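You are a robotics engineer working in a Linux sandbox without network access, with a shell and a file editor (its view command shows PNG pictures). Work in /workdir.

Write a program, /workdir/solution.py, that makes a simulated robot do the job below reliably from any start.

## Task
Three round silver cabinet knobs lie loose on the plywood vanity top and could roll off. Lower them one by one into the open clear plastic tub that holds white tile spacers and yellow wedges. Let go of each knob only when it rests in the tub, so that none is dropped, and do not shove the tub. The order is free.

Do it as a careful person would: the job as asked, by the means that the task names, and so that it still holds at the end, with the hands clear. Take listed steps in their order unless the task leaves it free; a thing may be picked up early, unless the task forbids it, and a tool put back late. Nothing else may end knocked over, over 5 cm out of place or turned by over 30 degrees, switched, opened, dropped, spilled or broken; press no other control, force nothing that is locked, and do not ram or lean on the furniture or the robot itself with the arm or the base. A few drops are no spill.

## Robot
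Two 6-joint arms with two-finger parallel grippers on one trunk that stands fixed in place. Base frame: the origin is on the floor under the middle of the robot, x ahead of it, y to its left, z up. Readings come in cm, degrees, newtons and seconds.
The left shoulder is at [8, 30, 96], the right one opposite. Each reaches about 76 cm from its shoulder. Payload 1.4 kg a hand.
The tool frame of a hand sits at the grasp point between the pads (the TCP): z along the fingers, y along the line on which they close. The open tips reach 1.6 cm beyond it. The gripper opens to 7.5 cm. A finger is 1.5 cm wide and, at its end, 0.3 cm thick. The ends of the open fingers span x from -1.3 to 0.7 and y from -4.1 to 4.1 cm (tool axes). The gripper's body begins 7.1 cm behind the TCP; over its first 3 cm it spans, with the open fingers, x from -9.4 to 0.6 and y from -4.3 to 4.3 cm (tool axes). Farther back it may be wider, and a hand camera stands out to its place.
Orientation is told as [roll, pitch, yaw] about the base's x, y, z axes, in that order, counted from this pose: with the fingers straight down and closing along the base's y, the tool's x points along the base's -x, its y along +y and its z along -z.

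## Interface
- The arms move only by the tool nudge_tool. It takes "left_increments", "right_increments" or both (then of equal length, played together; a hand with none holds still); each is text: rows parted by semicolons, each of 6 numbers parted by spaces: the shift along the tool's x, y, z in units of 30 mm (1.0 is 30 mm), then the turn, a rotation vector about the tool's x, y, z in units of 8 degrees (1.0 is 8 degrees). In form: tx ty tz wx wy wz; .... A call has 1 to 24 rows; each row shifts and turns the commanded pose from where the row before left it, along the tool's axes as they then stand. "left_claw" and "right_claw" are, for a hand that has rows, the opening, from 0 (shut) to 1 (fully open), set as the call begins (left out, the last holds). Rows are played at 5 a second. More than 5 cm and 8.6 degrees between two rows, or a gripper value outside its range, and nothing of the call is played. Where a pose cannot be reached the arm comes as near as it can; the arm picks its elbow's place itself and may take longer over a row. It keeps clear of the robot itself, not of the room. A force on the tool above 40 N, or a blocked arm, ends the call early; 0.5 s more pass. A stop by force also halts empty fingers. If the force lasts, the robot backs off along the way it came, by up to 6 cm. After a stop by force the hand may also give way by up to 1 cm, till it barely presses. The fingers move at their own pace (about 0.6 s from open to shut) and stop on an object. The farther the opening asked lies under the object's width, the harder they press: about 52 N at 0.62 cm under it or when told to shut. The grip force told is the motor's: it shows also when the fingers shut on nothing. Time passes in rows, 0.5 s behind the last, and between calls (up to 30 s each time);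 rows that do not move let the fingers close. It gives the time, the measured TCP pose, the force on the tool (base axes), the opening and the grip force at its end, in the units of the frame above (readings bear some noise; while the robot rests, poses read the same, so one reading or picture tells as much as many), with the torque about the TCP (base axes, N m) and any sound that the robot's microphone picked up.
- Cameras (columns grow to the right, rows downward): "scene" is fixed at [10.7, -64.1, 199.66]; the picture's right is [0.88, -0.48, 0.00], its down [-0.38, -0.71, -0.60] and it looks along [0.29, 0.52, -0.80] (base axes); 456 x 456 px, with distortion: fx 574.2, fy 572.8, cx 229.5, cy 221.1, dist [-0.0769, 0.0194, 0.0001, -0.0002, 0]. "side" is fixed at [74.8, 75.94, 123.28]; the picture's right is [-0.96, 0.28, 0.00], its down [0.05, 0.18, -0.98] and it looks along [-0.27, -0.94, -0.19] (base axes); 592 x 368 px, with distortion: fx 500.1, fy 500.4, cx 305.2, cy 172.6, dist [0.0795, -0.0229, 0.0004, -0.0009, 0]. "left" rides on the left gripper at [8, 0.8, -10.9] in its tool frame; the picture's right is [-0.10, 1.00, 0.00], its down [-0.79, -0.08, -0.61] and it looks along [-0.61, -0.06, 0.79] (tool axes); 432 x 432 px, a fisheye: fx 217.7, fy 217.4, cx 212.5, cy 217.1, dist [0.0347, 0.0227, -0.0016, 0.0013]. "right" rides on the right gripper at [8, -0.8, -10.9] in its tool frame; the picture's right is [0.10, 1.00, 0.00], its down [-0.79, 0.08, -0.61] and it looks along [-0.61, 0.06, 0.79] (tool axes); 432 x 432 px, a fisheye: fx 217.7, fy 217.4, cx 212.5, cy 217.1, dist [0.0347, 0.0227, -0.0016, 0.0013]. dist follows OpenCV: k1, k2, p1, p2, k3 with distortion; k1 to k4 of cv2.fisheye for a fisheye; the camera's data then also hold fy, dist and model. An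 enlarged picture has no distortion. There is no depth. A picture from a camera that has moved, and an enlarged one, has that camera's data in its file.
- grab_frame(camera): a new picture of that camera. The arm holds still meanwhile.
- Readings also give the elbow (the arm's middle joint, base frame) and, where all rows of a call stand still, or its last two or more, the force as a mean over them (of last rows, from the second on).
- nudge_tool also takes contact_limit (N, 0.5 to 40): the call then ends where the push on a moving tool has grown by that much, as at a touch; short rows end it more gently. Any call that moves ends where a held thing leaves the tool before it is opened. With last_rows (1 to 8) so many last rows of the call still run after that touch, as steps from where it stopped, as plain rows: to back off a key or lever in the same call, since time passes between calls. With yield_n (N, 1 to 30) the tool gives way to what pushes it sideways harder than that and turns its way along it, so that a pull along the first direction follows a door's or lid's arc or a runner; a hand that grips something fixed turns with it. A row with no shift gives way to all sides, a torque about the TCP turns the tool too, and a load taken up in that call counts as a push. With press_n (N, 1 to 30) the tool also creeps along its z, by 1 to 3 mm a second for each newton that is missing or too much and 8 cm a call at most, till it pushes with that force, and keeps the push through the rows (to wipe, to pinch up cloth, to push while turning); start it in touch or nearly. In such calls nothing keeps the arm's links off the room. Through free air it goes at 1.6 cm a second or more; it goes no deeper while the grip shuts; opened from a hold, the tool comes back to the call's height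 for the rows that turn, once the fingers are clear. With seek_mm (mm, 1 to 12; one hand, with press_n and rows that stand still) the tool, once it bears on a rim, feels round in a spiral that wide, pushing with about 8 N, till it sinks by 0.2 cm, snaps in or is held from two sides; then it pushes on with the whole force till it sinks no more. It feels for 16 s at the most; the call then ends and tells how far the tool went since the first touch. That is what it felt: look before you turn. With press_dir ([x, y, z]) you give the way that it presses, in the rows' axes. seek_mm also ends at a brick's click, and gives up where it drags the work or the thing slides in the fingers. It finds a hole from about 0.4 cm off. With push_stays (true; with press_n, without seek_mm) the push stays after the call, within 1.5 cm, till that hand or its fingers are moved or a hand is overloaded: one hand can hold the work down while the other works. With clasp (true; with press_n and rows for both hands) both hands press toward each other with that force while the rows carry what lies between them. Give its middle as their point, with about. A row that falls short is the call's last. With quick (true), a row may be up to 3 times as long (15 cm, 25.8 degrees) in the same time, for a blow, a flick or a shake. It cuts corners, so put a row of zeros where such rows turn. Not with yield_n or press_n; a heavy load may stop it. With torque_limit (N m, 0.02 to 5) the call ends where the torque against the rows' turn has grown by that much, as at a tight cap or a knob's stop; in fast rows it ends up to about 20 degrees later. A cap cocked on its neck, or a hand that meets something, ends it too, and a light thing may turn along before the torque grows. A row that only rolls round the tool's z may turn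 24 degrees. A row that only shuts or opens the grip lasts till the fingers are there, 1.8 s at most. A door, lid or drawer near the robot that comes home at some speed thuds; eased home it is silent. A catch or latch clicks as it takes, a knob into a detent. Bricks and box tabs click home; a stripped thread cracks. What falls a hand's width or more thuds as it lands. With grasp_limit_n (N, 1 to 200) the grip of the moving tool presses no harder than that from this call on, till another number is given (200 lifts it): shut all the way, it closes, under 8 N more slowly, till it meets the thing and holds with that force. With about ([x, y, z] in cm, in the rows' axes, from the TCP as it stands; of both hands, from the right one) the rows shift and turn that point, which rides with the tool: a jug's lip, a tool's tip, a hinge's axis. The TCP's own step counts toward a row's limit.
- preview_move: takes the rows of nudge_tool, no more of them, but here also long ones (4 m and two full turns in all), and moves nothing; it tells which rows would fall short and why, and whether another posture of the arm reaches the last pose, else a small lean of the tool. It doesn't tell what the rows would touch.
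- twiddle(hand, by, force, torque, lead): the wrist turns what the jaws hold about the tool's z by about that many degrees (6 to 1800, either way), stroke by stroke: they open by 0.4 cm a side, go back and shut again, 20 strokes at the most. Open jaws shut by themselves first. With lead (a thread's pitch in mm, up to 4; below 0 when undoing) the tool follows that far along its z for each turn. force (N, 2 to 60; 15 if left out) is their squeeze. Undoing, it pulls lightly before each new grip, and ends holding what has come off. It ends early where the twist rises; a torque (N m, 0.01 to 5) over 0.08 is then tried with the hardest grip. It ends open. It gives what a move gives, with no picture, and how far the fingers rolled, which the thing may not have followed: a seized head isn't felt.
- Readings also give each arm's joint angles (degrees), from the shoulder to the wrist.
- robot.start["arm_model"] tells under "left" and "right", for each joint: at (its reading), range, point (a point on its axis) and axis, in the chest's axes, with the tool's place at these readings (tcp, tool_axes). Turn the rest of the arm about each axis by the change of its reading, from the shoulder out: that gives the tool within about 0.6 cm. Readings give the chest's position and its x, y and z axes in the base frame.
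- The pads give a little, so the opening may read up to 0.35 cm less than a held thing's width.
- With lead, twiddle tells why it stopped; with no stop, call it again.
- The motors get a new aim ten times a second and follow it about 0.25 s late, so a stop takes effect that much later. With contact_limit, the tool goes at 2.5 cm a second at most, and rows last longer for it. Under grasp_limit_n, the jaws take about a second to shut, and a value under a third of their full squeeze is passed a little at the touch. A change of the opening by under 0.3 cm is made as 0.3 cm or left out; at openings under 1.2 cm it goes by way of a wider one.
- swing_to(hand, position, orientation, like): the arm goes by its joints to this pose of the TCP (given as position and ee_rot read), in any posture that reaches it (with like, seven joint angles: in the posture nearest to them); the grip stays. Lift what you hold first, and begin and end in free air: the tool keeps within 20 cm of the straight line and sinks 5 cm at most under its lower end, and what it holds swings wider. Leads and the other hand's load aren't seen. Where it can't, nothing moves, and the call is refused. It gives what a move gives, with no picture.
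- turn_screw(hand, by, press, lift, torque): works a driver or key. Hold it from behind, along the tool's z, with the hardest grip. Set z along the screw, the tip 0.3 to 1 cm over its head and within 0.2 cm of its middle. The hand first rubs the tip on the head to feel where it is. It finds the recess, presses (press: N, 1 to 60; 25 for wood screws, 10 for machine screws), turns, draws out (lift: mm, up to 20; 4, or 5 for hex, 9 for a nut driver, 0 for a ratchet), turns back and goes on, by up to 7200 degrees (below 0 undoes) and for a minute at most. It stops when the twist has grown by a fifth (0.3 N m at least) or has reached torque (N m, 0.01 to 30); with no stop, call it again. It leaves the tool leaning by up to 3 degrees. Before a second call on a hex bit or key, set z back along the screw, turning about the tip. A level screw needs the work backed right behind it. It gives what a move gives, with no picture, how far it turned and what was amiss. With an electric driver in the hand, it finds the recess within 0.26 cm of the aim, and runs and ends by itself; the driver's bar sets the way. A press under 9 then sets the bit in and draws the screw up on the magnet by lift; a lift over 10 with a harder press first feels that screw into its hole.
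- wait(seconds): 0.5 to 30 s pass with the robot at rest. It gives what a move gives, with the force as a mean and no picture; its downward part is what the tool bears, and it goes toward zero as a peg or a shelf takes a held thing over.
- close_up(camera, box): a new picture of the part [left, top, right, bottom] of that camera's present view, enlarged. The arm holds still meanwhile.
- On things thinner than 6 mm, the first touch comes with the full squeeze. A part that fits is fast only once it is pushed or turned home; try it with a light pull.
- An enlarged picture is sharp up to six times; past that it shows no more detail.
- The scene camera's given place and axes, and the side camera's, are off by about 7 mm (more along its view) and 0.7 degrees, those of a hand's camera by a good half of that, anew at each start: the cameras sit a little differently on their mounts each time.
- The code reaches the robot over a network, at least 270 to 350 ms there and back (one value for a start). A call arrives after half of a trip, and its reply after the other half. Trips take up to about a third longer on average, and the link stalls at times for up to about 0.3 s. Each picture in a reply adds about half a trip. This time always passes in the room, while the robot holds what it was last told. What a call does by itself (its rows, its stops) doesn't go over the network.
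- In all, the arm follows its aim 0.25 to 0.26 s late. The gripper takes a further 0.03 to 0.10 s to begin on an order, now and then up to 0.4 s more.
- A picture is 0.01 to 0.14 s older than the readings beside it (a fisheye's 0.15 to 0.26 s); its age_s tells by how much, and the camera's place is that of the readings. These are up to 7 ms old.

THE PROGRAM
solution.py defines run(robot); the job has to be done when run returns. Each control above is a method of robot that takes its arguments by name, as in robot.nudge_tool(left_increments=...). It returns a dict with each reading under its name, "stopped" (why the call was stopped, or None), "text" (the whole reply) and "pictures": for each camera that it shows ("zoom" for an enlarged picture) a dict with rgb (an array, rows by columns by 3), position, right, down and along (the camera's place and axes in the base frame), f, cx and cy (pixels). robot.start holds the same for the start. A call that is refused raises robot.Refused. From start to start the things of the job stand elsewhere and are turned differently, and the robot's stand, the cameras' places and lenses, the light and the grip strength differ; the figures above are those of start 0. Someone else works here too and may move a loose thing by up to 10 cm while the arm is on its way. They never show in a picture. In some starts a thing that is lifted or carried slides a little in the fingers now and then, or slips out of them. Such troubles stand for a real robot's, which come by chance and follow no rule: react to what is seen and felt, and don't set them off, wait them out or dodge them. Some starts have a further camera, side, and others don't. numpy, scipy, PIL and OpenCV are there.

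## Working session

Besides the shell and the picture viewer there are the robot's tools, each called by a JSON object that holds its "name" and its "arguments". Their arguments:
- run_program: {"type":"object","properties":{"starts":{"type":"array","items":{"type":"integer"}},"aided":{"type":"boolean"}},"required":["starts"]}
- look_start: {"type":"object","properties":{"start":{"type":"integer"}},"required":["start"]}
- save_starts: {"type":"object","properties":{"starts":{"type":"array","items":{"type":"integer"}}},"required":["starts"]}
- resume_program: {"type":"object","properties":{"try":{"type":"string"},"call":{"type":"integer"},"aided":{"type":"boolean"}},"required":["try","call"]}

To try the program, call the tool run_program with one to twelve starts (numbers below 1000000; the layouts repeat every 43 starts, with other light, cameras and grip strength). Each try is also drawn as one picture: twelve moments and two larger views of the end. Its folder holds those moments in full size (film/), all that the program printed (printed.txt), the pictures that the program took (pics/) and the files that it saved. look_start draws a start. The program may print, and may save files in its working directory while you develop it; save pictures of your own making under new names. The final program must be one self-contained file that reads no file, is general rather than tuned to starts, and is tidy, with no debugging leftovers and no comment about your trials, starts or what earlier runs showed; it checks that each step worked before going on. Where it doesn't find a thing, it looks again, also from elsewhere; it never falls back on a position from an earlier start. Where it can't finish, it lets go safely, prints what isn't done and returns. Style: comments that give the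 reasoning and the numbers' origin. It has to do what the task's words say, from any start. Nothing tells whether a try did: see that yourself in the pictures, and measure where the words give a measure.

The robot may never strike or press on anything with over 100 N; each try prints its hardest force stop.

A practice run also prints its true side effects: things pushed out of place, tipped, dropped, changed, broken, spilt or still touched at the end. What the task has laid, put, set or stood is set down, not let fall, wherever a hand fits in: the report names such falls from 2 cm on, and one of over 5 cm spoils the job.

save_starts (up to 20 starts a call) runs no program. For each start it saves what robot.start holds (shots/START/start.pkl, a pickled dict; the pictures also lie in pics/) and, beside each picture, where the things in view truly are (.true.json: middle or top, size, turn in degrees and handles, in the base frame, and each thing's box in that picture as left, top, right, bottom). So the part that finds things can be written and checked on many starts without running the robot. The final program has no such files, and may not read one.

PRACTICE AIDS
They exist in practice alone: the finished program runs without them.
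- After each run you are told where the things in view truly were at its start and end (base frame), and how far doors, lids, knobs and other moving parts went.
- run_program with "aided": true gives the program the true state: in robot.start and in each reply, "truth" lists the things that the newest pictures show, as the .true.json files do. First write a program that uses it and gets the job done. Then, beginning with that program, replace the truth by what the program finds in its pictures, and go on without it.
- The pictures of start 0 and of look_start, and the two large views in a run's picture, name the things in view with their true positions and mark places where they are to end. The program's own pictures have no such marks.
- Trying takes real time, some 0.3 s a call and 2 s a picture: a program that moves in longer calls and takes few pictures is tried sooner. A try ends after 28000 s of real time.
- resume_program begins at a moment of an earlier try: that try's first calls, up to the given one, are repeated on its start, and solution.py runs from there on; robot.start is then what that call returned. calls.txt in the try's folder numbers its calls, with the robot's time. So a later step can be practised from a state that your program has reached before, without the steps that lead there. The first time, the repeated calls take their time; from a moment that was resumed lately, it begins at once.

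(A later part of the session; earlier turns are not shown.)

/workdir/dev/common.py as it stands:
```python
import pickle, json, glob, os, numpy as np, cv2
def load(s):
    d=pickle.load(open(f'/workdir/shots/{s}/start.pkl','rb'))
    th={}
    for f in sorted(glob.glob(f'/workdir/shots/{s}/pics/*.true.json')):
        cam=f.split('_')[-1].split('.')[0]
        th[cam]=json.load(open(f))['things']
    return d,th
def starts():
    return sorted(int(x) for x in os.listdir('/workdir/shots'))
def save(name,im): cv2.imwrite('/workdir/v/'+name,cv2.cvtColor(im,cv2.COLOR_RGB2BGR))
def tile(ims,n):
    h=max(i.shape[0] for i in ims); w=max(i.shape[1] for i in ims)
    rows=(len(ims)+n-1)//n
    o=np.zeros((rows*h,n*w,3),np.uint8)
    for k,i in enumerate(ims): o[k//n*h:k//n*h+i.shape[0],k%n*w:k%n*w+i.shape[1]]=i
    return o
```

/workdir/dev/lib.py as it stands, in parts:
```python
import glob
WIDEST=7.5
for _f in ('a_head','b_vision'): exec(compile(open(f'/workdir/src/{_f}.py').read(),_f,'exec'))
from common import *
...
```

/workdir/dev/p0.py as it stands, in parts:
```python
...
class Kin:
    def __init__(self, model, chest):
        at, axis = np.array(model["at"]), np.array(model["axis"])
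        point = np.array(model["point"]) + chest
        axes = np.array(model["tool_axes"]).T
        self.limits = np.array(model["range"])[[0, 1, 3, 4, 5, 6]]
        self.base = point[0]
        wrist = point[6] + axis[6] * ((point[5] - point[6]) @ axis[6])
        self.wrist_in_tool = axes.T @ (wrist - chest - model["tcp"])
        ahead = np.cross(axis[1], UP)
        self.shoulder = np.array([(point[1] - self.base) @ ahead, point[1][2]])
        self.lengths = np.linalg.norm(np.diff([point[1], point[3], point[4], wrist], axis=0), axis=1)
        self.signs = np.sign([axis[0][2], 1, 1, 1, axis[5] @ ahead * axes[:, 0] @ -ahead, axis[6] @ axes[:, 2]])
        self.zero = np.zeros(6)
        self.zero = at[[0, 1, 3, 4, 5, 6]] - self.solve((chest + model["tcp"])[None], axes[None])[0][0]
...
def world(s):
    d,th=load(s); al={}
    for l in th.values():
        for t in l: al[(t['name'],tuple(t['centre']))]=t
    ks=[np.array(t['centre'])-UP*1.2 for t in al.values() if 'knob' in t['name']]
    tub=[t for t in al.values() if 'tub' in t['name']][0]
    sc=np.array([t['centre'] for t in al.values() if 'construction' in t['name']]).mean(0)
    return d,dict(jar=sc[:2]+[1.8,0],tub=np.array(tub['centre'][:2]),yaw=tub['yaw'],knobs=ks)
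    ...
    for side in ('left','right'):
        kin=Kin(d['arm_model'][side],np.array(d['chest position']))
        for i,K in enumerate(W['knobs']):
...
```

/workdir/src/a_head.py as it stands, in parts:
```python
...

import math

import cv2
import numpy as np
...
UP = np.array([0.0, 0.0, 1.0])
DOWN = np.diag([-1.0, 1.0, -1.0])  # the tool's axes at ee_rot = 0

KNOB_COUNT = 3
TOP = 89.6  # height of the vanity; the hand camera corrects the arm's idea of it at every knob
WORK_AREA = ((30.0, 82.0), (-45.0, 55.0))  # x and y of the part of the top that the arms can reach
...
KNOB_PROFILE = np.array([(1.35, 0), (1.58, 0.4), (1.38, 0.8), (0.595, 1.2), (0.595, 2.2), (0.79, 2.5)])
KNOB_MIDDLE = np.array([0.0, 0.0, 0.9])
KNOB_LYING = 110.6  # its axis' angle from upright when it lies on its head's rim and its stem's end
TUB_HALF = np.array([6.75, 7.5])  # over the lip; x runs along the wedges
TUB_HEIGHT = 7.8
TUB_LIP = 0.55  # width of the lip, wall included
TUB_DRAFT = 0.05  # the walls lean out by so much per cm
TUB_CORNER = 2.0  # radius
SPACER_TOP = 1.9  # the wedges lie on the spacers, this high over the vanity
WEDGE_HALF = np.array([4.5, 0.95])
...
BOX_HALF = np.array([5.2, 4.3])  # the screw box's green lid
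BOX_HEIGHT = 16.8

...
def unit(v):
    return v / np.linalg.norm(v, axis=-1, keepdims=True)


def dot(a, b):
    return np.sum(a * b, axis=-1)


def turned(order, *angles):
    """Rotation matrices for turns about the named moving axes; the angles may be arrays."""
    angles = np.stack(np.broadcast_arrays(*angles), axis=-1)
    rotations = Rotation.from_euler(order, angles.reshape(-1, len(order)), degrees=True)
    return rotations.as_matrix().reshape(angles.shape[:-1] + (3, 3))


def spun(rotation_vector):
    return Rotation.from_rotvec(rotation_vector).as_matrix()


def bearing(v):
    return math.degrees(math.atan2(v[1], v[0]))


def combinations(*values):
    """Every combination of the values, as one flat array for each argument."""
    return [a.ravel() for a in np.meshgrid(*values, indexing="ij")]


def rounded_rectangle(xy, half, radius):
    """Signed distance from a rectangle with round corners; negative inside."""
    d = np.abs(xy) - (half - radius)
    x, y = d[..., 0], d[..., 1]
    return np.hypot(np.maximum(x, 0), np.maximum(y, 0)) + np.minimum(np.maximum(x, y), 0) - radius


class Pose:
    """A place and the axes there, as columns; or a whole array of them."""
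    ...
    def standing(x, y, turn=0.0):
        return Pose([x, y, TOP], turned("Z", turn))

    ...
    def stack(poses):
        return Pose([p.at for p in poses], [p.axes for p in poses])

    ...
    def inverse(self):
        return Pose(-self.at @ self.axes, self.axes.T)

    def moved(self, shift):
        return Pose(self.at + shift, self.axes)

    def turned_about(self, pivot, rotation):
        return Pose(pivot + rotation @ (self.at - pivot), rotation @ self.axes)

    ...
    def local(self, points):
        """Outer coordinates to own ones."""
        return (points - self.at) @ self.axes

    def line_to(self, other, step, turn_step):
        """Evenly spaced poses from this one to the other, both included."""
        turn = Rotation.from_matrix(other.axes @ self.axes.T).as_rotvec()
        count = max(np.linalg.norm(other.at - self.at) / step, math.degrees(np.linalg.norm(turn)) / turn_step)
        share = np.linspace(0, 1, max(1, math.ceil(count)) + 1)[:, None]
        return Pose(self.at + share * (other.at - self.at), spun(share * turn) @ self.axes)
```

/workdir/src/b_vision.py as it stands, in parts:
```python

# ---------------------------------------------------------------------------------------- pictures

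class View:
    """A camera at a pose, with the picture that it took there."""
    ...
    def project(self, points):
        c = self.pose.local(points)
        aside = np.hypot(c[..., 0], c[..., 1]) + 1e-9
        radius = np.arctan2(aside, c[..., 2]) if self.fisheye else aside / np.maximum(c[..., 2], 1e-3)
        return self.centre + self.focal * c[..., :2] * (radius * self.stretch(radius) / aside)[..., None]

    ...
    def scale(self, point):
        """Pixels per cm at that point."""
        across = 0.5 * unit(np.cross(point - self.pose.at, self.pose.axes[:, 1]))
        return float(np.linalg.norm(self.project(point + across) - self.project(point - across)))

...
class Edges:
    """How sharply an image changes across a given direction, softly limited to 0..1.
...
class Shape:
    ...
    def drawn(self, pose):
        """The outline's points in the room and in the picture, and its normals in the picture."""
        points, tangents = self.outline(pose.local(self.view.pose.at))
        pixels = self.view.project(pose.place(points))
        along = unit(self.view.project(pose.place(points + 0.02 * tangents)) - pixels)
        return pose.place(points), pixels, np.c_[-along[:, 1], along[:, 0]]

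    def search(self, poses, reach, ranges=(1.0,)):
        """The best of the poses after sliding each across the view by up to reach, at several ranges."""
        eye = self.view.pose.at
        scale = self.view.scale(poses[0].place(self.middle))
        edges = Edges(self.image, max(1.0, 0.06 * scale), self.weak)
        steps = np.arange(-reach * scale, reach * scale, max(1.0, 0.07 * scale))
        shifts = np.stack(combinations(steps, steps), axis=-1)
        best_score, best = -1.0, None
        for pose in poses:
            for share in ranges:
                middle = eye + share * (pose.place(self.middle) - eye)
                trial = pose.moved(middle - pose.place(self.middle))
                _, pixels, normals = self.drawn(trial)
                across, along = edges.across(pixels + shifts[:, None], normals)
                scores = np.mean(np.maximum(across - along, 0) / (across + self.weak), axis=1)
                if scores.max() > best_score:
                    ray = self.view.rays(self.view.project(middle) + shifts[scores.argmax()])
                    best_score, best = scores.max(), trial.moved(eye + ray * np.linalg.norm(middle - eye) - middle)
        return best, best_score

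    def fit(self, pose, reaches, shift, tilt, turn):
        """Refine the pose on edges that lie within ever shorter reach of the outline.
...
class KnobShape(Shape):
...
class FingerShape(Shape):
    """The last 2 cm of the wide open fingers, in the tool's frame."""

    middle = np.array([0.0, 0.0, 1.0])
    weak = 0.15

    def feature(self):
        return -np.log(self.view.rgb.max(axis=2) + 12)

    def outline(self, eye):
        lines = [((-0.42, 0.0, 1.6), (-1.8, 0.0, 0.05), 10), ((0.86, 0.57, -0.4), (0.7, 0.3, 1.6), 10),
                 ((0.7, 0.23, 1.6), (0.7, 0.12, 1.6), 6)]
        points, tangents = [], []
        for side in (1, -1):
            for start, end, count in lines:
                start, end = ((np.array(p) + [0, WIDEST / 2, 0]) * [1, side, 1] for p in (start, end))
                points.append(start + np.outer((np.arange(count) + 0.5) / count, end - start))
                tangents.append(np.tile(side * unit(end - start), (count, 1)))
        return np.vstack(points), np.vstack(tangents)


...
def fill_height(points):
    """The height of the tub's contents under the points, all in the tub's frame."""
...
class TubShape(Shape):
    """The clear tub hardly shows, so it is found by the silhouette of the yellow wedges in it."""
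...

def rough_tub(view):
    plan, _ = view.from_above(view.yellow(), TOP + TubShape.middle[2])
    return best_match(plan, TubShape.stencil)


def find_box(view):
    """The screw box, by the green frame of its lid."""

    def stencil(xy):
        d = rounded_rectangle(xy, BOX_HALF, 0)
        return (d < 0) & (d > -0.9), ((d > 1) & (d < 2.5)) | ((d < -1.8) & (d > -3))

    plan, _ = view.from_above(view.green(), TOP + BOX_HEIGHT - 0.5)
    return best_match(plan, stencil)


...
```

View /workdir/v/a.png

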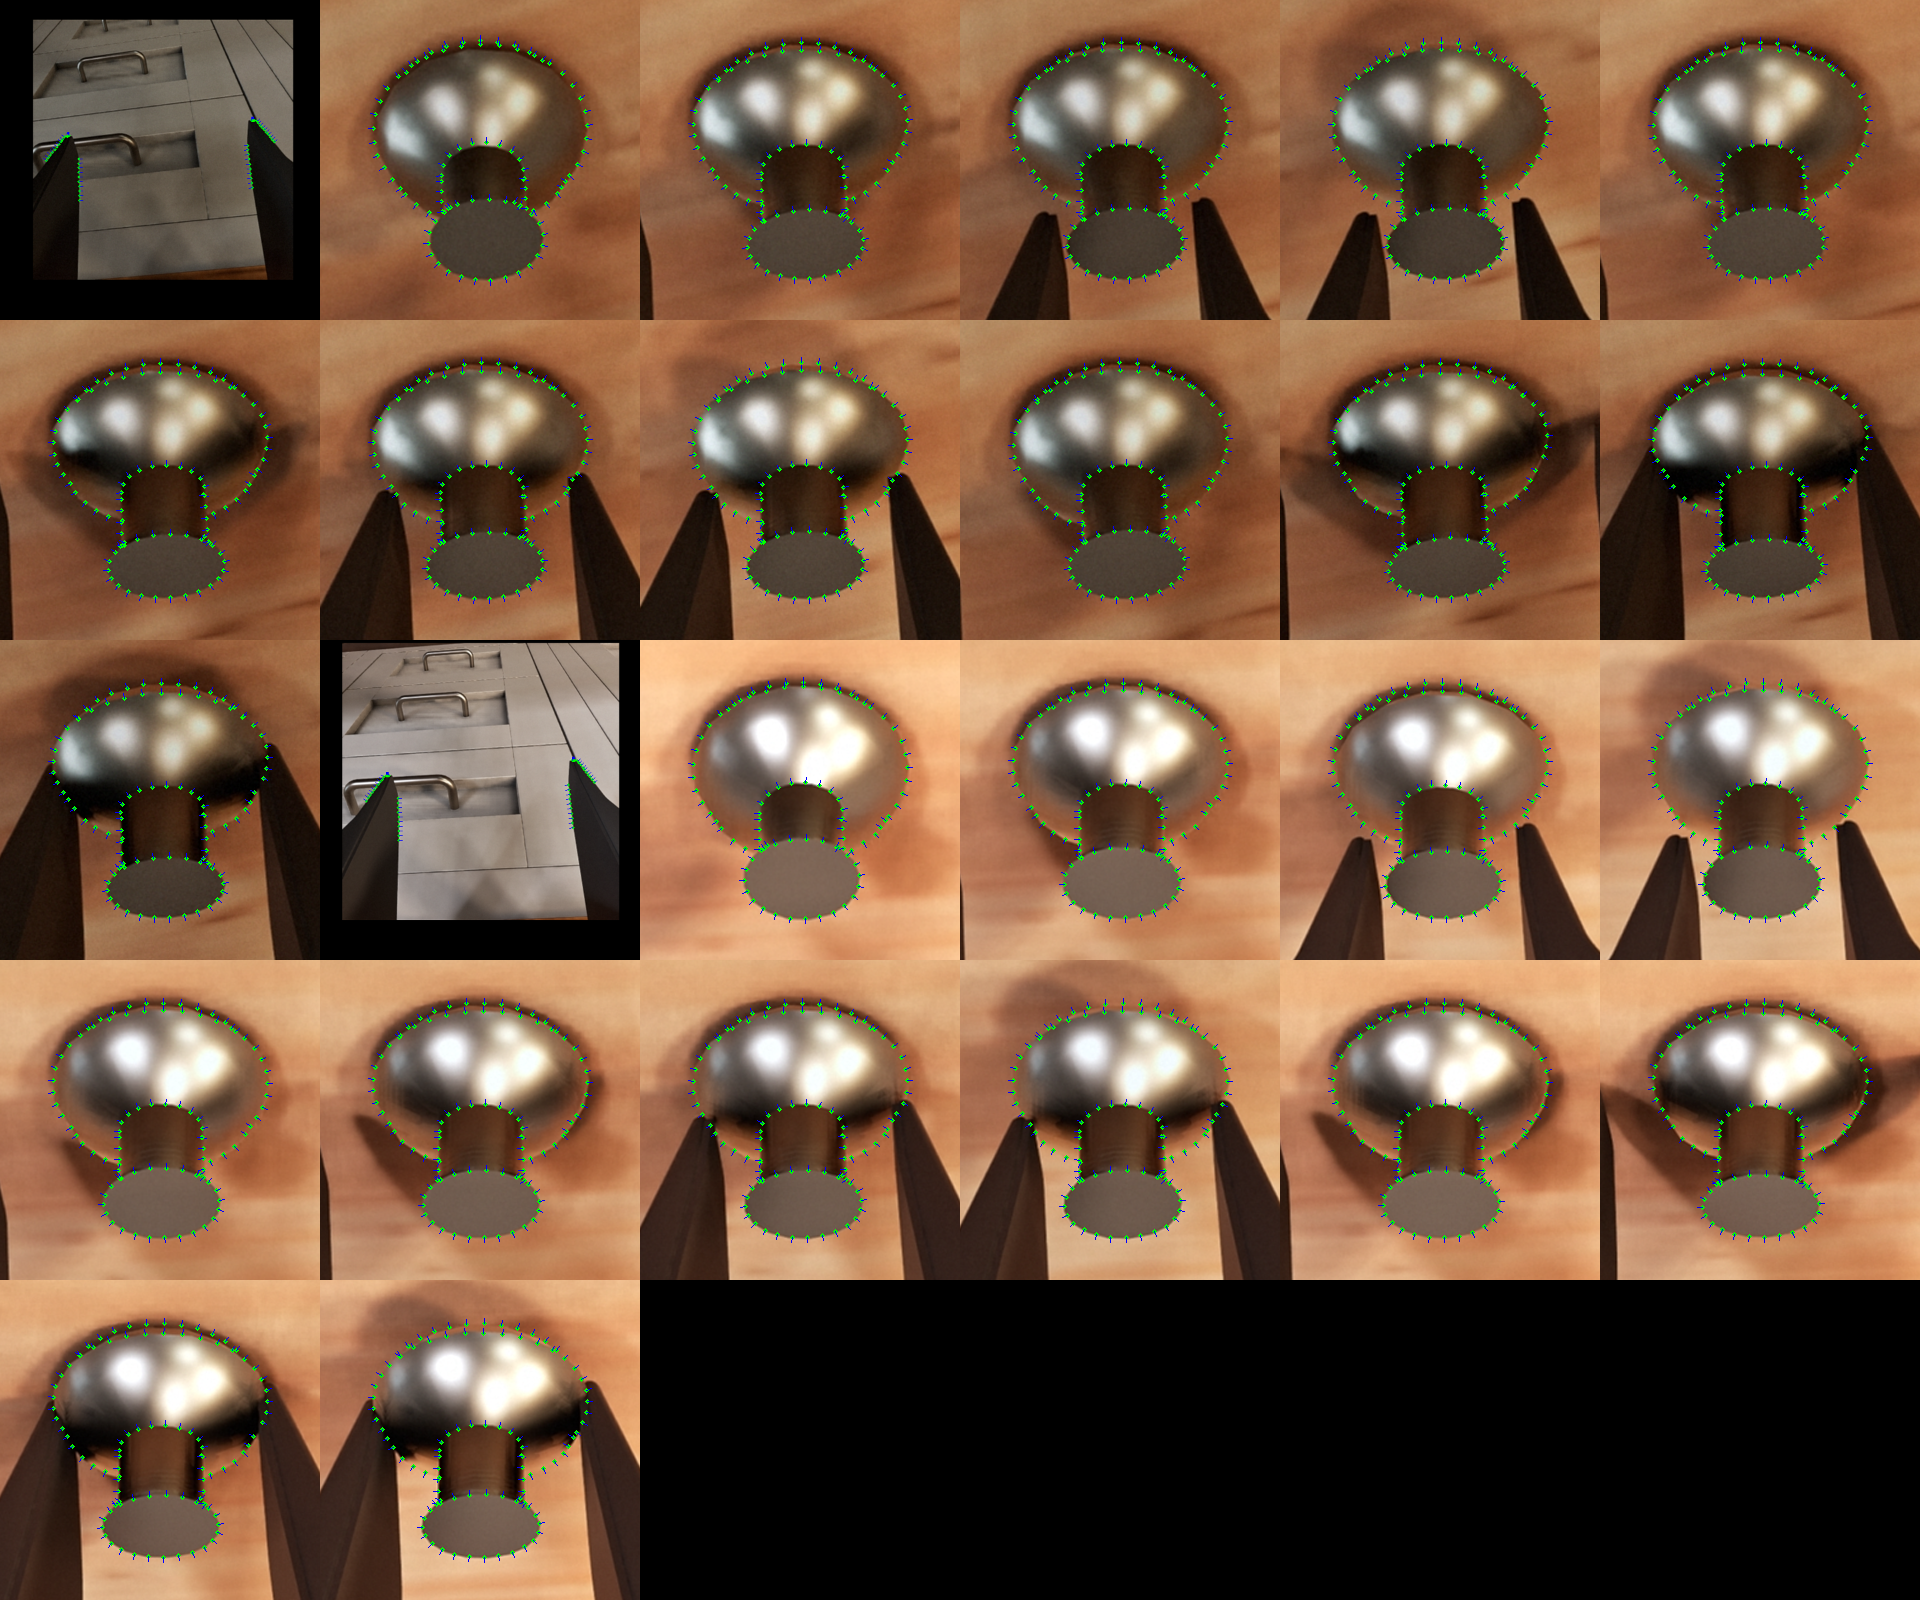

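```bash
cd /workdir/src; python - <<'E'
s=open('a_head.py').read()
s=s.replace('''import math

import cv2''','''import itertools
import math
from collections import namedtuple

import cv2''')
s=s.replace('''DOWN = np.diag([-1.0, 1.0, -1.0])  # the tool's axes at ee_rot = 0
''','''DOWN = np.diag([-1.0, 1.0, -1.0])  # the tool's axes at ee_rot = 0
TIP = np.array([0.7, 0.0, 1.6])  # from the TCP to between the fingers' lowest corners: a hand's pose is told there
WIDEST = 7.5  # the gripper's full opening
''')
s=s.replace('''TUB_HALF = np.array([6.75, 7.5])  # over the lip; x runs along the wedges
TUB_HEIGHT = 7.8
TUB_LIP = 0.55  # width of the lip, wall included
TUB_DRAFT = 0.05  # the walls lean out by so much per cm
TUB_CORNER = 2.0  # radius
''','''KNOB_RADIUS = 1.65  # of a ball about its middle that stands in for it as an obstacle
TUB_HALF = np.array([6.5, 7.25])  # inside the rim; x runs along the wedges
TUB_HEIGHT = 7.8
TUB_LIP = 0.8  # width of the lip, wall included
TUB_DRAFT = 0.08  # the walls lean out by so much per cm
TUB_CORNER = 1.7  # radius
''')
s=s.replace("BOX_HEIGHT = 16.8","BOX_HEIGHT = 17.3")
s=s.replace('''def bearing(v):''','''def aimed(heading, tilt):
    """A hand's axes when its fingers lean from straight down by the tilt, towards the heading."""
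    return turned("ZY", heading, -tilt) @ DOWN


def limited(v, length):
    return v * min(1.0, length / (np.linalg.norm(v) + 1e-9))


def bearing(v):''')
s=s.replace('''    def line_to(self''','''    def towards(self, other, share):
        turn = Rotation.from_matrix(other.axes @ np.swapaxes(self.axes, -1, -2)).as_rotvec()
        return Pose(self.at + share * (other.at - self.at), spun(share * turn) @ self.axes)

    def angle_to(self, other):
        return np.degrees(np.arccos(np.clip((np.sum(self.axes * other.axes, axis=(-2, -1)) - 1) / 2, -1, 1)))

    def line_to(self''')
i=s.index('        turn = Rotation.from_matrix(other.axes @ self.axes.T).as_rotvec()')
s=s[:i]+'''        count = max(np.linalg.norm(other.at - self.at) / step, self.angle_to(other) / turn_step, 1)
        return self.towards(other, np.linspace(0, 1, math.ceil(count) + 1)[:, None])
'''
open('a_head.py','w').write(s)
s=open('b_vision.py').read()
s=s.replace('''"""The last 2 cm of the wide open fingers, in the tool's frame."""

    middle = np.array([0.0, 0.0, 1.0])''','''"""The last 2 cm of the wide open fingers, in the hand's frame."""

    middle = np.array([-0.7, 0.0, -1.0])''')
s=s.replace('''        lines = [((-0.42, 0.0, 1.6), (-1.8, 0.0, 0.05), 10), ((0.86, 0.57, -0.4), (0.7, 0.3, 1.6), 10),
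                 ((0.7, 0.23, 1.6), (0.7, 0.12, 1.6), 6)]''','''        lines = [((-1.12, 0, 0), (-2.5, 0, -1.55), 10), ((0.16, 0.57, -2), (0, 0.3, 0), 10), ((0, 0.23, 0), (0, 0.12, 0), 6)]''')
s=s.replace("TOP + BOX_HEIGHT - 0.5","TOP + BOX_HEIGHT - 0.3")
open('b_vision.py','w').write(s)
E
cat > c_arm.py <<'E'


# ---------------------------------------------------------------------------------------- arms

GRIP_FORCE = 14  # N; ample for a knob of under 1 N, and its tapered sides are not squeezed out
SCENE_DOUBT = 3.5  # the scene camera's 7 mm and 0.7 degrees, some 130 cm away, plus the arm's own error
ARM_DOUBT = 1.5  # how far the arm's error changes from one posture to another
JOINT_MARGIN = 4  # degrees kept from the joints' stops
REACH_MARGIN = 0.5  # kept from full stretch, for the corrections that are still to come


class Setback(Exception):
    """A step did not work out; the job goes on from a fresh look."""


class Linkage:
    """An arm's joints in closed form: a turret, three hinges in one plane, a sideways swing and a roll."""

    JOINTS = [0, 1, 3, 4, 5, 6]  # the third of the seven that are told never moves

    def __init__(self, model, chest):
        axis, point = np.array(model["axis"]), np.array(model["point"]) + chest
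        hand = Pose(chest + model["tcp"], np.transpose(model["tool_axes"])) @ Pose(TIP, np.eye(3))
        wrist = point[6] + axis[6] * ((point[5] - point[6]) @ axis[6])
        ahead = np.cross(axis[1], UP)
        self.base = point[0]
        self.shoulder = (point[1] - self.base) @ ahead, point[1][2]
        self.lengths = np.linalg.norm(np.diff([point[1], point[3], point[4], wrist], axis=0), axis=1)
        self.wrist = hand.local(wrist)
        self.limits = np.array(model["range"])[self.JOINTS].T + [[JOINT_MARGIN], [-JOINT_MARGIN]]
        swing_sign = -(axis[5] @ ahead) * (hand.axes[:, 0] @ ahead)
        self.signs = np.sign([axis[0] @ UP, 1, 1, 1, swing_sign, axis[6] @ hand.axes[:, 2]])
        self.zero = np.zeros(6)
        self.zero = np.array(model["at"])[self.JOINTS] - self.solve(Pose.stack([hand]))[0][0]

    def solve(self, hands):
        """For each pose: the joint angles, the reach to spare, and points along the forearm and wrist."""
        wrist = hands.place(self.wrist)
        x, y, z = np.moveaxis(hands.axes, -1, 0)
        ahead = unit((wrist - self.base) * [1, 1, 0])
        across = np.cross(UP, ahead)

        def along(pitch):
            return ahead * np.sin(pitch)[:, None] + UP * np.cos(pitch)[:, None]

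        upper, fore, last = self.lengths
        pitch = np.arctan2(dot(z, ahead), z[:, 2]) % (2 * np.pi)
        link = along(pitch)
        hinge = wrist - last * link
        out, up = dot(hinge - self.base, ahead) - self.shoulder[0], hinge[:, 2] - self.shoulder[1]
        span = np.hypot(out, up)
        bend = np.arccos(np.clip((span**2 - upper**2 - fore**2) / (2 * upper * fore), -1, 1))
        lift = np.arctan2(out, up) - np.arctan2(fore * np.sin(bend), upper + fore * np.cos(bend))
        swing_axis = np.cross(across, link)
        swing = np.arcsin(np.clip(dot(z, across), -1, 1))
        roll = np.arctan2(-dot(y, swing_axis), dot(x, swing_axis))
        angles = np.c_[np.arctan2(ahead[:, 1], ahead[:, 0]), lift, bend, pitch - lift - bend, swing, roll]
        points = [hinge - back * along(lift + bend) for back in (0, 4, 8, 12, 16)]
        points += [wrist - 4 * link, wrist - 6 * swing_axis, wrist - 6 * swing_axis - 3 * link]
        return np.degrees(angles) * self.signs + self.zero, upper + fore - span, np.stack(points, axis=1)


def hand_balls(opening):
    """The hand as rows of x, y, z and radius, from the robot's description and its pictures."""
    z = np.arange(0, -8, -0.6)
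    near = np.interp(-z, [0, 2.9, 6.1], [0, 0.25, 0.9])
    far = np.interp(-z, [0, 4.1, 6.6], [-1.12, -4.9, -9.7])
    inner = np.full_like(z, opening / 2)
    outer = inner + np.interp(-z, [0, 2, 6.6], [0.3, 0.57, 2.2])
    fingers = [np.c_[x, side * y, z, 0 * z] for side in (1, -1) for x, y in ((near, inner), (near, outer), (far, outer))]
    body = [(x, y, -10, 1.6) for x in (-8.7, -6.2, -3.7, -1.1) for y in (-2.9, 0, 2.9)]
    motor = [(-5.1, 0, z, 3) for z in (-12.6, -15.1, -17.6)]
    camera = [(x, 0, -13.7, 0.9) for x in (-0.7, 0.8, 2.3, 3.8, 5.3)] + [(7.7, y, -12.9, 1.7) for y in (-0.8, 0.8)]
    return np.vstack(fingers + [body, motor, camera])


def close_up(robot, camera, view, point, radius):
    """An enlarged picture of what that view has within the radius of the point."""
    half = min(radius * view.scale(point), view.size.min() / 2 - 1)
    middle = np.clip(view.project(point), half, view.size - half)
    box = [int(edge) for edge in (*(middle - half), *(middle + half))]
    return robot.close_up(camera=camera, box=box)["pictures"]["zoom"]


class Arm:
    """One arm. Its poses are the motors' readings, corrected by what its camera has seen."""

    def __init__(self, robot, side):
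        self.robot, self.side = robot, side
        self.linkage = Linkage(robot.start["arm_model"][side], np.array(robot.start["chest position"]))
        self.offset, self.twist, self.doubt = np.zeros(3), np.eye(3), SCENE_DOUBT
        self.read(robot.start)
        self.command = self.reading
        self.lens = robot.start["pictures"][side]
        self.told_mount = self.mount = self.reading.inverse() @ View(self.lens).pose
        self.held = None  # the pose in the hand of the knob that it grips
        # Parked, the hand is drawn back from the vanity and aside, out of the scene camera's way.
        heading = math.copysign(28, self.linkage.base[1])
        place = self.linkage.base + turned("Z", heading) @ [22, 0, 0]
        self.home = Pose([place[0], place[1], TOP + 6.5], aimed(heading, 5))

    def read(self, reply):
        axes = Rotation.from_euler("xyz", reply[f"{self.side}_ee_rot"], degrees=True).as_matrix() @ DOWN
        self.reading = Pose(reply[f"{self.side}_position"] + axes @ TIP, axes)
        self.width = reply[f"{self.side}_gripper_width"]

    @property
    def hand(self):
        return Pose(self.reading.at + self.offset, self.reading.axes @ self.twist)

    def as_read(self, hands):
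        return Pose(hands.at - self.offset, hands.axes @ self.twist.T)

    def reaches(self, hands, margin=REACH_MARGIN):
        angles, spare, _ = self.linkage.solve(self.as_read(hands))
        low, high = self.linkage.limits
        return (spare > margin) & np.all((angles > low) & (angles < high), axis=1)

    def above(self, hands, lift):
        """The poses lifted, and leaning as much more as it takes to keep them in reach."""
        lifted = Pose(hands.at + np.outer(lift, UP), hands.axes.copy())
        for _ in range(10):
            short = ~self.reaches(lifted)
            lifted.axes[short] = lifted.axes[short] @ turned("Y", -3)
        return lifted

    def balls(self, hands, opening):
        """Middles and radii of balls that cover the hand, what it holds, and the forearm."""
        balls = hand_balls(opening)
        if self.held is not None:
            balls = np.vstack([balls, [*self.held.place(KNOB_MIDDLE), KNOB_RADIUS]])
        links = self.linkage.solve(self.as_read(hands))[2] + self.offset
        return np.hstack([hands.place(balls[:, :3]), links]), np.r_[balls[:, 3], [4.0] * links.shape[1]]

    def play(self, rows, **options):
        text = "; ".join(" ".join(f"{value:.5f}" for value in row) for row in rows)
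        reply = self.robot.nudge_tool(**{f"{self.side}_increments": text}, **options)
        self.read(reply)
        cut_short = reply["stopped"] or ("out of reach" in reply["text"] and "out of reach")
        if cut_short:
            self.command = self.reading
        # A knob is 1.6 cm wide at the least, and the pads give 0.35.
        if self.held is not None and (self.width < 0.9 or "left the tool" in str(cut_short)):
            self.held = None
            raise Setback("the knob slipped out of the fingers")
        if cut_short:
            raise Setback(f"the {self.side} arm stopped: {cut_short}")

    def drive(self, command, step):
        """Lead the command along a line, a step and at most 5 degrees a row."""
        tcp = self.command.line_to(command, step, 5) @ Pose(-TIP, np.eye(3))
        back = np.swapaxes(tcp.axes[:-1], 1, 2)
        shifts = (back @ np.diff(tcp.at, axis=0)[..., None])[..., 0]
        turns = Rotation.from_matrix(back @ tcp.axes[1:]).as_rotvec(degrees=True)
        self.command = command
        for rows in np.array_split(np.c_[shifts / 3, turns / 8], math.ceil(len(turns) / 24)):
            self.play(rows)

    def move(self, hand, step=1.0):
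        self.drive(self.as_read(hand), step)

    def shift(self, change):
        self.drive(self.command.moved(change), 0.5)

    def settle(self, point, tolerance):
        """The soft joints stop short of the command, so lead it on until the hand is at the point."""
        for _ in range(5):
            error = point - self.hand.at
            lead = self.command.at - self.reading.at + 0.8 * error
            # More than 2.5 cm of lead is no longer friction: something is in the way.
            if np.linalg.norm(error) < tolerance or np.linalg.norm(lead) > 2.5:
                break
            self.shift(0.8 * error)

    def open(self, width):
        self.held = None
        self.play(np.zeros((2, 6)), **{f"{self.side}_claw": min(width / WIDEST, 1.0)})

    def shut(self):
        self.play(np.zeros((3, 6)), grasp_limit_n=GRIP_FORCE, **{f"{self.side}_claw": 0.0})

    def look(self, point=None, radius=None):
        """The hand camera's whole view, or a close-up about the point."""
        if point is None:
            picture = self.robot.grab_frame(camera=self.side)["pictures"][self.side]
        else:
            picture = close_up(self.robot, self.side, View(self.lens, self.hand @ self.mount), point, radius)
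        self.reading = View(picture).pose @ self.told_mount.inverse()
        return View(picture, self.hand @ self.mount)

    def find_fingers(self):
        """Measure the camera's place against the open fingertips; it is told up to 2 cm wrong."""
        shape = FingerShape(self.look(self.hand.place(FingerShape.middle), 5.5))
        fingers, _ = shape.search([self.hand], 1.4, np.arange(0.88, 1.13, 0.02))
        fingers, quality = shape.fit(fingers, (0.15, 0.1, 0.08), shift=1, tilt=0.01, turn=0.01)
        if quality < 0.4:  # 0.6 with all edges in sight, 0.15 by chance
            return False
        self.mount = fingers.inverse() @ shape.view.pose
        return True

    def learn(self, seen, expected=None):
        """Correct the hand's pose by a thing that rests on the vanity, and give the thing's own pose.

        The thing's height tells the hand's. If it stands, its slant tells the hand's slant. If the
        scene camera has placed it, so much of the difference as the hand is in doubt is the hand's."""
        lying = seen.axes[2, 2] < 0.5
        if not lying:
            upright = spun(0.8 * np.cross(seen.axes[:, 2], UP))  # a part of it is the fit's own noise
            seen = seen.turned_about(self.hand.at, upright)
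            self.twist = self.reading.axes.T @ upright @ self.hand.axes
        thing = resting(seen)
        change = UP * (thing.at - seen.at)
        if expected is not None:
            aside = limited((expected.at - thing.at) * [1, 1, 0], self.doubt)
            thing, change, self.doubt = thing.moved(aside), change + aside, 0.0
        self.offset = self.offset + change
        return thing
E
cat > d_plan.py <<'E'


# ---------------------------------------------------------------------------------------- planning

PICK_OPENING = 4.6  # 0.7 cm to spare on either side of a knob's head
PICK_HOVER = 6.0  # from this high the hand camera sees a knob well, and the fingers clear it by 4 cm
# Heights of the fingertips over a knob's face. A low grip is the surer one, but a high one keeps
# the hand farther out of the tub.
GRIP_HEIGHTS = (0.9, 1.3, 1.7)
RELEASE = 1.0  # the fingers open by only so much, to keep off the walls and the other knobs
RIM_HOVER = 3.0  # a knob crosses the rim so high: the stretched arm sags by up to 1.4 cm
KNOB_SPACING = 3.9  # between knobs in the tub: a head's width and a finger
ROOMY = 2.5  # more clearance than this is worth nothing more
TIGHT = 0.3  # and less than this is no way to go

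Plan = namedtuple("Plan", "hand hover score")


class Room:
    """What the hands have to keep clear of. The cloth and the mask are too low and far back to matter."""

    def __init__(self):
        self.tub = self.box = None
        self.loose = []  # knobs on the vanity
        self.stowed = []  # knobs in the tub, in its frame

    def inside_tub(self, points):
        """How far the points lie within the rim, seen from above."""
        return -rounded_rectangle(self.tub.local(points)[..., :2], TUB_HALF, TUB_CORNER)

    def clearance(self, arm, hands, opening):
        """For each pose, the smallest gap between the arm and anything else."""
        points, radii = arm.balls(hands, opening)
        height = points[..., 2] - TOP
        inside = self.inside_tub(points)
        off_wall = np.maximum(inside - TUB_DRAFT * np.maximum(TUB_HEIGHT - height, 0), -inside - TUB_LIP)
        off_box = rounded_rectangle(self.box.local(points)[..., :2], BOX_HALF, 0.5)
        gaps = np.where(radii > 0, height, np.inf)  # the fingers are meant to come near the top
        for aside, top in ((off_wall, TUB_HEIGHT), (off_box, BOX_HEIGHT)):
            gaps = np.minimum(gaps, np.hypot(np.maximum(aside, 0), np.maximum(height - top, 0)))
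        # Brushing a knob does less harm than touching the tub or the box, so 1.2 cm less will do.
        for knob in self.loose + [self.tub @ knob for knob in self.stowed]:
            gaps = np.minimum(gaps, np.linalg.norm(points - knob.place(KNOB_MIDDLE), axis=-1) - KNOB_RADIUS + 1.2)
        return np.min(gaps - radii, axis=1)

    def without(self, knob):
        room = Room()
        room.tub, room.box, room.stowed = self.tub, self.box, self.stowed
        room.loose = [other for other in self.loose if other is not knob]
        return room


def rate_descents(arm, room, hands, lift, opening):
    """For each pose a hover above it, and the clearance on the way down; -inf if out of reach."""
    hovers = arm.above(hands, lift)
    gaps = np.full(len(hands), -np.inf)
    usable = arm.reaches(hands) & arm.reaches(hovers)
    gaps[usable] = ROOMY
    for share in (0, 0.5, 1):
        usable &= gaps > TIGHT
        if usable.any():
            on_the_way = hands[usable].towards(hovers[usable], share)
            gaps[usable] = np.minimum(gaps[usable], room.clearance(arm, on_the_way, opening))
    return hovers, np.where(gaps > TIGHT, gaps, -np.inf)


def grip_point(knob, height):
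    """Where the fingertips go. A lying knob is taken just below its middle."""
    return knob.at + height * UP if stands(knob) else knob.place(KNOB_MIDDLE) - 0.3 * UP


def plan_pick(arm, room, knob, height):
    point = grip_point(knob, height)
    turn, tilt = combinations(np.arange(-90, 91, 7.5), np.arange(10, 58, 2.5))
    axes = aimed(bearing(point - arm.linkage.base) + turn, tilt)
    hands = Pose(np.tile(point, (len(axes), 1)), axes)
    hovers, gaps = rate_descents(arm, room.without(knob), hands, PICK_HOVER, PICK_OPENING)
    # At 25 degrees the pads meet the knob with their corners and the camera sees both well.
    scores = gaps - 0.005 * np.abs(turn) - 0.01 * np.abs(tilt - 25)
    if not stands(knob):  # closing at a slant to its axis would spin it away
        scores -= 3 * np.abs(axes[:, :, 1] @ knob.axes[:, 2])
    best = scores.argmax()
    return Plan(hands[best], hovers[best], scores[best])


def support_height(spots):
    """How high a knob comes to rest at spots in the tub's frame: on the highest point under its face."""
    under = turned("Z", np.arange(0, 360, 30)) @ [KNOB_PROFILE[0, 0], 0, 0]
    return fill_height(spots[..., None, :] + under).max(axis=-1)


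def lowest_point(knobs):
    """The height of the lowest point of knobs in any attitude."""
    upright = knobs.axes[..., 2, 2, None]
    rings = KNOB_PROFILE[:, 1] * upright - KNOB_PROFILE[:, 0] * np.sqrt(np.maximum(1 - upright**2, 0))
    return knobs.at[..., 2] + rings.min(axis=-1)


def plan_drop(arm, room, held, opening):
    """Where and how to set a knob down in the tub, such that good spots remain for the others."""
    x, y = combinations(np.arange(-4, 4.1, 1), np.arange(-5, 5.1, 1))  # on the wedges
    spots = np.c_[x, y, 0 * x]
    spots[:, 2] = support_height(spots)
    turn, tilt = combinations(np.arange(-50, 51, 10), np.arange(15, 71, 5))
    axes = aimed(bearing(room.tub.at - arm.linkage.base) + turn, tilt)
    knobs = Pose(np.zeros((len(axes), 3)), axes) @ held
    undersides = np.c_[knobs.place(KNOB_MIDDLE)[:, :2], lowest_point(knobs)]
    hands = Pose((room.tub.place(spots)[:, None] - undersides).reshape(-1, 3), np.tile(axes, (len(spots), 1, 1)))
    lift = np.repeat(TUB_HEIGHT + RIM_HOVER - spots[:, 2], len(axes))
    hovers, gaps = rate_descents(arm, room, hands, lift, opening)
    # Set down on its face, a knob stays put; on its rim it rocks or topples.
    slant = np.degrees(np.arccos(np.clip(knobs.axes[:, 2, 2], -1, 1)))
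    scores = gaps.reshape(len(spots), -1) - 0.003 * np.abs(turn) - 0.008 * np.minimum(slant, 45) - 0.002 * tilt
    ways, scores = scores.argmax(axis=1), scores.max(axis=1)

    likely = np.argsort(-scores)[:50]
    sets = np.array(list(itertools.combinations(likely, max(1, KNOB_COUNT - len(room.stowed)))))
    worth = scores[sets].min(axis=1) + 0.3 * scores[sets].mean(axis=1)
    for one, other in itertools.combinations(sets.T, 2):
        worth -= 1.5 * np.maximum(KNOB_SPACING - np.linalg.norm(spots[one, :2] - spots[other, :2], axis=1), 0)
    # The farthest spot of the set is filled first, so that the hand need not reach over a knob later.
    spot = max(sets[worth.argmax()], key=lambda k: np.isfinite(scores[k]) * np.linalg.norm(room.tub.place(spots[k]) - arm.linkage.base))
    best = spot * len(axes) + ways[spot]
    return Plan(hands[best], hovers[best], scores[spot])


def plan_route(arm, room, goal, opening):
    """Straight legs from the hand to the goal, by way of poses above and behind the two."""
    start = arm.hand
    ends = Pose.stack([start, goal])
    lift, back, end = combinations([0, 4, 9, 15, 22], [0, 7, 14, 21], [0, 1])
    outward = unit((ends.at - arm.linkage.base) * [1, 1, 0])
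    vias = arm.above(ends[end].moved(-back[:, None] * outward[end]), lift)
    usable = arm.reaches(vias) & (room.clearance(arm, vias, opening) > 1) & (lift + back > 0)
    usable &= dot(vias.at - arm.linkage.base, outward[end]) > 20  # nearer, the hand would meet its own arm
    nodes = Pose.stack([start, goal, *vias[usable]])
    wanted = ROOMY + max(arm.doubt, ARM_DOUBT)
    least = min(TIGHT, room.clearance(arm, ends, opening).min() - 0.1)

    def surcharge(one, other):
        leg = nodes[one].line_to(nodes[other], 1.0, 4)
        gaps = room.clearance(arm, leg, opening)
        if gaps.min() < least or not arm.reaches(leg, 0.1)[1:].all():
            return np.inf
        return 2 * np.sum(np.maximum(wanted - gaps, 0) ** 2)

    # Legs are costed by length and turn first, and for clearance only once the best route uses them.
    costs = 3 + np.linalg.norm(nodes.at[:, None] - nodes.at, axis=-1) + 0.1 * nodes[:, None].angle_to(nodes)
    checked = set()
    while True:
        totals, following = dijkstra(costs, indices=1, return_predecessors=True)
        if not np.isfinite(totals[0]):
            raise Setback(f"the {arm.side} arm has no clear way")
        route = [0]
        while route[-1] != 1:
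            route.append(following[route[-1]])
        fresh = set(zip(route, route[1:])) - checked
        if not fresh:
            return nodes[route[1:]]
        for one, other in fresh:
            costs[other, one] += surcharge(one, other)
        checked |= fresh
E
python - <<'E'
s=open('/workdir/src/b_vision.py').read()
s=s.replace('''def rough_tub(view):''','''def stands(thing):
    return thing.axes[2, 2] > 0.5


def resting(seen):
    """The nearest pose in which a thing rests on the vanity: standing, or a knob on its side."""
    if stands(seen):
        return Pose.standing(*seen.at[:2], bearing(seen.axes[:, 0]))
    axes = turned("ZY", bearing(seen.axes[:, 2]), KNOB_LYING)
    at = seen.place(KNOB_MIDDLE) - axes @ KNOB_MIDDLE
    return Pose(at + UP * (TOP - lowest_point(Pose(at, axes))), axes)


def lowest_point(knobs):
    """The height of the lowest point of knobs in any attitude."""
    upright = knobs.axes[..., 2, 2, None]
    rings = KNOB_PROFILE[:, 1] * upright - KNOB_PROFILE[:, 0] * np.sqrt(np.maximum(1 - upright**2, 0))
    return knobs.at[..., 2] + rings.min(axis=-1)


def on_vanity(view, seen, middle):
    """A far thing's range is better told by the vanity's height than by its size in the picture."""
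    ray = seen.place(middle) - view.pose.at
    return resting(seen.moved(ray * (resting(seen).place(middle) - seen.place(middle))[2] / ray[2]))


def match_knob(view, guesses, reach, ranges):
    """The knob in a close-up, starting from the guess that fits best; and the quality of the match."""
    shape = KnobShape(view)
    knob, score = shape.search(guesses, reach, ranges)
    knob, quality = shape.fit(knob, (0.3, 0.2, 0.12, 0.08, 0.08), shift=1, tilt=6, turn=0.01)
    return knob, shape.score(knob)


def attitudes(knob):
    """A knob at the same place, standing and lying towards all sides."""
    x, y, _ = knob.place(KNOB_MIDDLE)
    lying = [turned("ZY", heading, KNOB_LYING) for heading in range(0, 360, 20)]
    return [Pose.standing(x, y)] + [resting(Pose([x, y, TOP] - axes @ KNOB_MIDDLE, axes)) for axes in lying]


def match_tub(view, guess, turns, tilt):
    """The tub near the guess, which may be off by one of the turns; and the quality of the match."""
    shape = TubShape(view)
    guesses = [guess @ Pose(np.zeros(3), turned("Z", turn)) for turn in turns]
    fits = [shape.fit(pose, (1.2, 0.8, 0.5, 0.3, 0.2, 0.15), shift=2, tilt=tilt, turn=10) for pose in guesses]
    return max(fits, key=lambda fit: fit[1])


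def rough_tub(view):''')
s=s.replace('''    def search(self, poses''','''    def agreement(self, edges, pixels, normals):
        """0 to 1: how much of an outline lies on edges that run its way."""
        across, along = edges.across(pixels, normals)
        return np.mean(np.maximum(across - along, 0) / (across + self.weak), axis=-1)

    def score(self, pose):
        edges = Edges(self.image, max(1.0, 0.05 * self.view.scale(pose.place(self.middle))), self.weak)
        return float(self.agreement(edges, *self.drawn(pose)[1:]))

    def search(self, poses''')
s=s.replace('''                across, along = edges.across(pixels + shifts[:, None], normals)
                scores = np.mean(np.maximum(across - along, 0) / (across + self.weak), axis=1)
''','''                scores = self.agreement(edges, pixels + shifts[:, None], normals)
''')
open('/workdir/src/b_vision.py','w').write(s)
s=open('/workdir/src/d_plan.py').read()
i=s.index('def lowest_point'); j=s.index('def plan_drop')
open('/workdir/src/d_plan.py','w').write(s[:i]+s[j:])
s=open('/workdir/src/c_arm.py').read()
s=s.replace('''        lying = seen.axes[2, 2] < 0.5
        if not lying:
''','''        if stands(seen):
''')
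open('/workdir/src/c_arm.py','w').write(s)
E
cd ../dev; sed -i "s/^WIDEST=7.5$//; s/('a_head','b_vision')/('a_head','b_vision','c_arm','d_plan')/" lib.py
cat > t8.py <<'E'
from lib import *
import p0,time,types,sys
np.set_printoptions(precision=1,suppress=True,linewidth=200)
def setup(s):
    d,W=p0.world(s); rb=types.SimpleNamespace(start=d); arms=[Arm(rb,x) for x in ('left','right')]
    room=Room(); room.tub=Pose.standing(*W['tub'],W['yaw']); room.box=Pose.standing(*W['jar'],-88); room.loose=[Pose(k,np.eye(3)) for k in W['knobs']]
    for a in arms: a.reading=a.command=a.home
    return arms,room
def desc(h): z=h.axes[:,2]; return '%s h%.0f t%.0f'%(h.at,bearing(z),math.degrees(math.acos(-z[2])))
if __name__=='__main__':
  for s in map(int,sys.argv[1:]):
    arms,room=setup(s); print('start',s,room.tub.at,room.box.at)
    for a in arms:
        print(' ',a.side,'home ok',a.reaches(Pose.stack([a.home])))
        for k in room.loose:
            t0=time.time(); p=plan_pick(a,room,k,0.9); t1=time.time()
            if not np.isfinite(p.score): print('    ',k.at,'no'); continue
            a.reading=a.home; r=plan_route(a,room,p.hover,4.6); t2=time.time()
            held=p.hand.inverse()@k; a.held=held; rm=room.without(k); q=plan_drop(a,rm,held,3.4); t3=time.time()
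            print('    ',desc(p.hand),'%.2f'%p.score,'route',[desc(x) for x in r],'| drop',desc(q.hand),'%.2f'%q.score,desc(q.hover),'%.1f %.1f %.1f'%(t1-t0,t2-t1,t3-t2))
            if np.isfinite(q.score):
                a.reading=a.above(Pose.stack([p.hand]),2.5)[0]; a.doubt=0
                r=plan_route(a,rm,q.hover,2.4); print('         carry',[desc(x) for x in r],'%.1f'%(time.time()-t3))
            a.held=None
E
python t8.py 0 14
```

```text
start 0 [66.5  4.9 89.6] [ 53.5 -19.7  89.6]
  left home ok [ True]
     [54.1 18.9 90.5] h-13 t25 2.50 route ['[54.1 18.9 96.5] h-13 t25'] | drop [69.3  1.7 94.3] h-23 t60 0.76 [ 69.3   1.7 101.9] h-23 t66 0.0 0.0 0.3
         carry ['[54.1 18.9 97. ] h-13 t25', '[ 56.5   7.4 105.9] h-23 t66', '[ 69.3   1.7 101.9] h-23 t66'] 0.1
     [ 46.7 -11.1  90.5] h-45 t40 2.35 route ['[ 46.7 -11.1  96.5] h-45 t40'] | drop [69.3  1.7 94.1] h-23 t60 0.84 [ 69.3   1.7 101.7] h-23 t66 0.0 0.0 0.2
         carry ['[ 41.8  -6.1 108. ] h-45 t40', '[ 69.3   1.7 101.7] h-23 t66'] 0.1
     [52.  -1.1 90.5] h-34 t40 2.35 route ['[52.  -1.1 96.5] h-34 t40'] | drop [69.3  1.7 94.1] h-23 t60 0.84 [ 69.3   1.7 101.7] h-23 t66 0.0 0.0 0.2
         carry ['[ 52.   -1.1 108. ] h-34 t46', '[ 69.3   1.7 101.7] h-23 t66'] 0.1
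  right home ok [ True]
     [54.1 18.9 89.6] no
     [ 46.7 -11.1  90.5] h-28 t45 2.04 route ['[ 34.  -17.  100.5] h-28 t45', '[ 46.7 -11.1  96.5] h-28 t45'] | drop [61.8  9.2 93.5] h-20 t15 -inf [ 61.8   9.2 101.9] h-20 t45 0.0 0.1 0.2
     [52.  -1.1 90.5] h32 t30 2.45 route ['[ 34.2 -12.3 100.5] h32 t30', '[52.  -1.1 96.5] h32 t30'] | drop [68.6  5.8 94.1] h20 t65 -0.12 [ 68.6   5.8 101.9] h20 t74 0.0 0.0 0.2
         carry ['[ 52.   -1.1 108. ] h32 t45', '[ 68.6   5.8 101.9] h20 t74'] 0.1
start 14 [ 62.8 -15.2  89.6] [ 48.5 -24.7  89.6]
  left home ok [ True]
     [60.3 14.8 90.5] h-16 t28 2.48 route ['[60.3 14.8 96.5] h-16 t34'] | drop [ 58.4 -19.8  93.2] h-89 t15 -inf [ 58.4 -19.8 101.6] h-89 t45 0.0 0.0 0.2
     [48.2  1.2 90.5] h-34 t25 2.50 route ['[48.2  1.2 96.5] h-34 t25'] | drop [ 58.4 -19.8  93.2] h-89 t15 -inf [ 58.4 -19.8 101.5] h-89 t45 0.0 0.0 0.1
     [47.1  8.2 90.5] h-28 t25 2.50 route ['[47.1  8.2 96.5] h-28 t25'] | drop [ 58.4 -19.8  93.2] h-89 t15 -inf [ 58.4 -19.8 101.5] h-89 t45 0.0 0.0 0.1
  right home ok [ True]
     [60.3 14.8 89.6] no
     [48.2  1.2 90.5] h36 t25 2.50 route ['[ 31.3 -11.3  96.5] h36 t28', '[48.2  1.2 96.5] h36 t28'] | drop [ 65.  -13.4  94. ] h5 t45 2.02 [ 65.  -13.4 101.7] h5 t51 0.0 0.0 0.4
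         carry ['[ 48.2   1.2 108. ] h36 t43', '[ 65.  -13.4 101.7] h5 t51'] 0.1
     [47.1  8.2 90.5] h43 t27 2.48 route ['[36.8 -1.3 96.5] h43 t33', '[47.1  8.2 96.5] h43 t33'] | drop [ 65.  -13.4  93.9] h5 t45 2.01 [ 65.  -13.4 101.7] h5 t51 0.0 0.0 0.3
         carry ['[ 47.1   8.2 108. ] h43 t49', '[ 65.  -13.4 101.7] h5 t51'] 0.1
```

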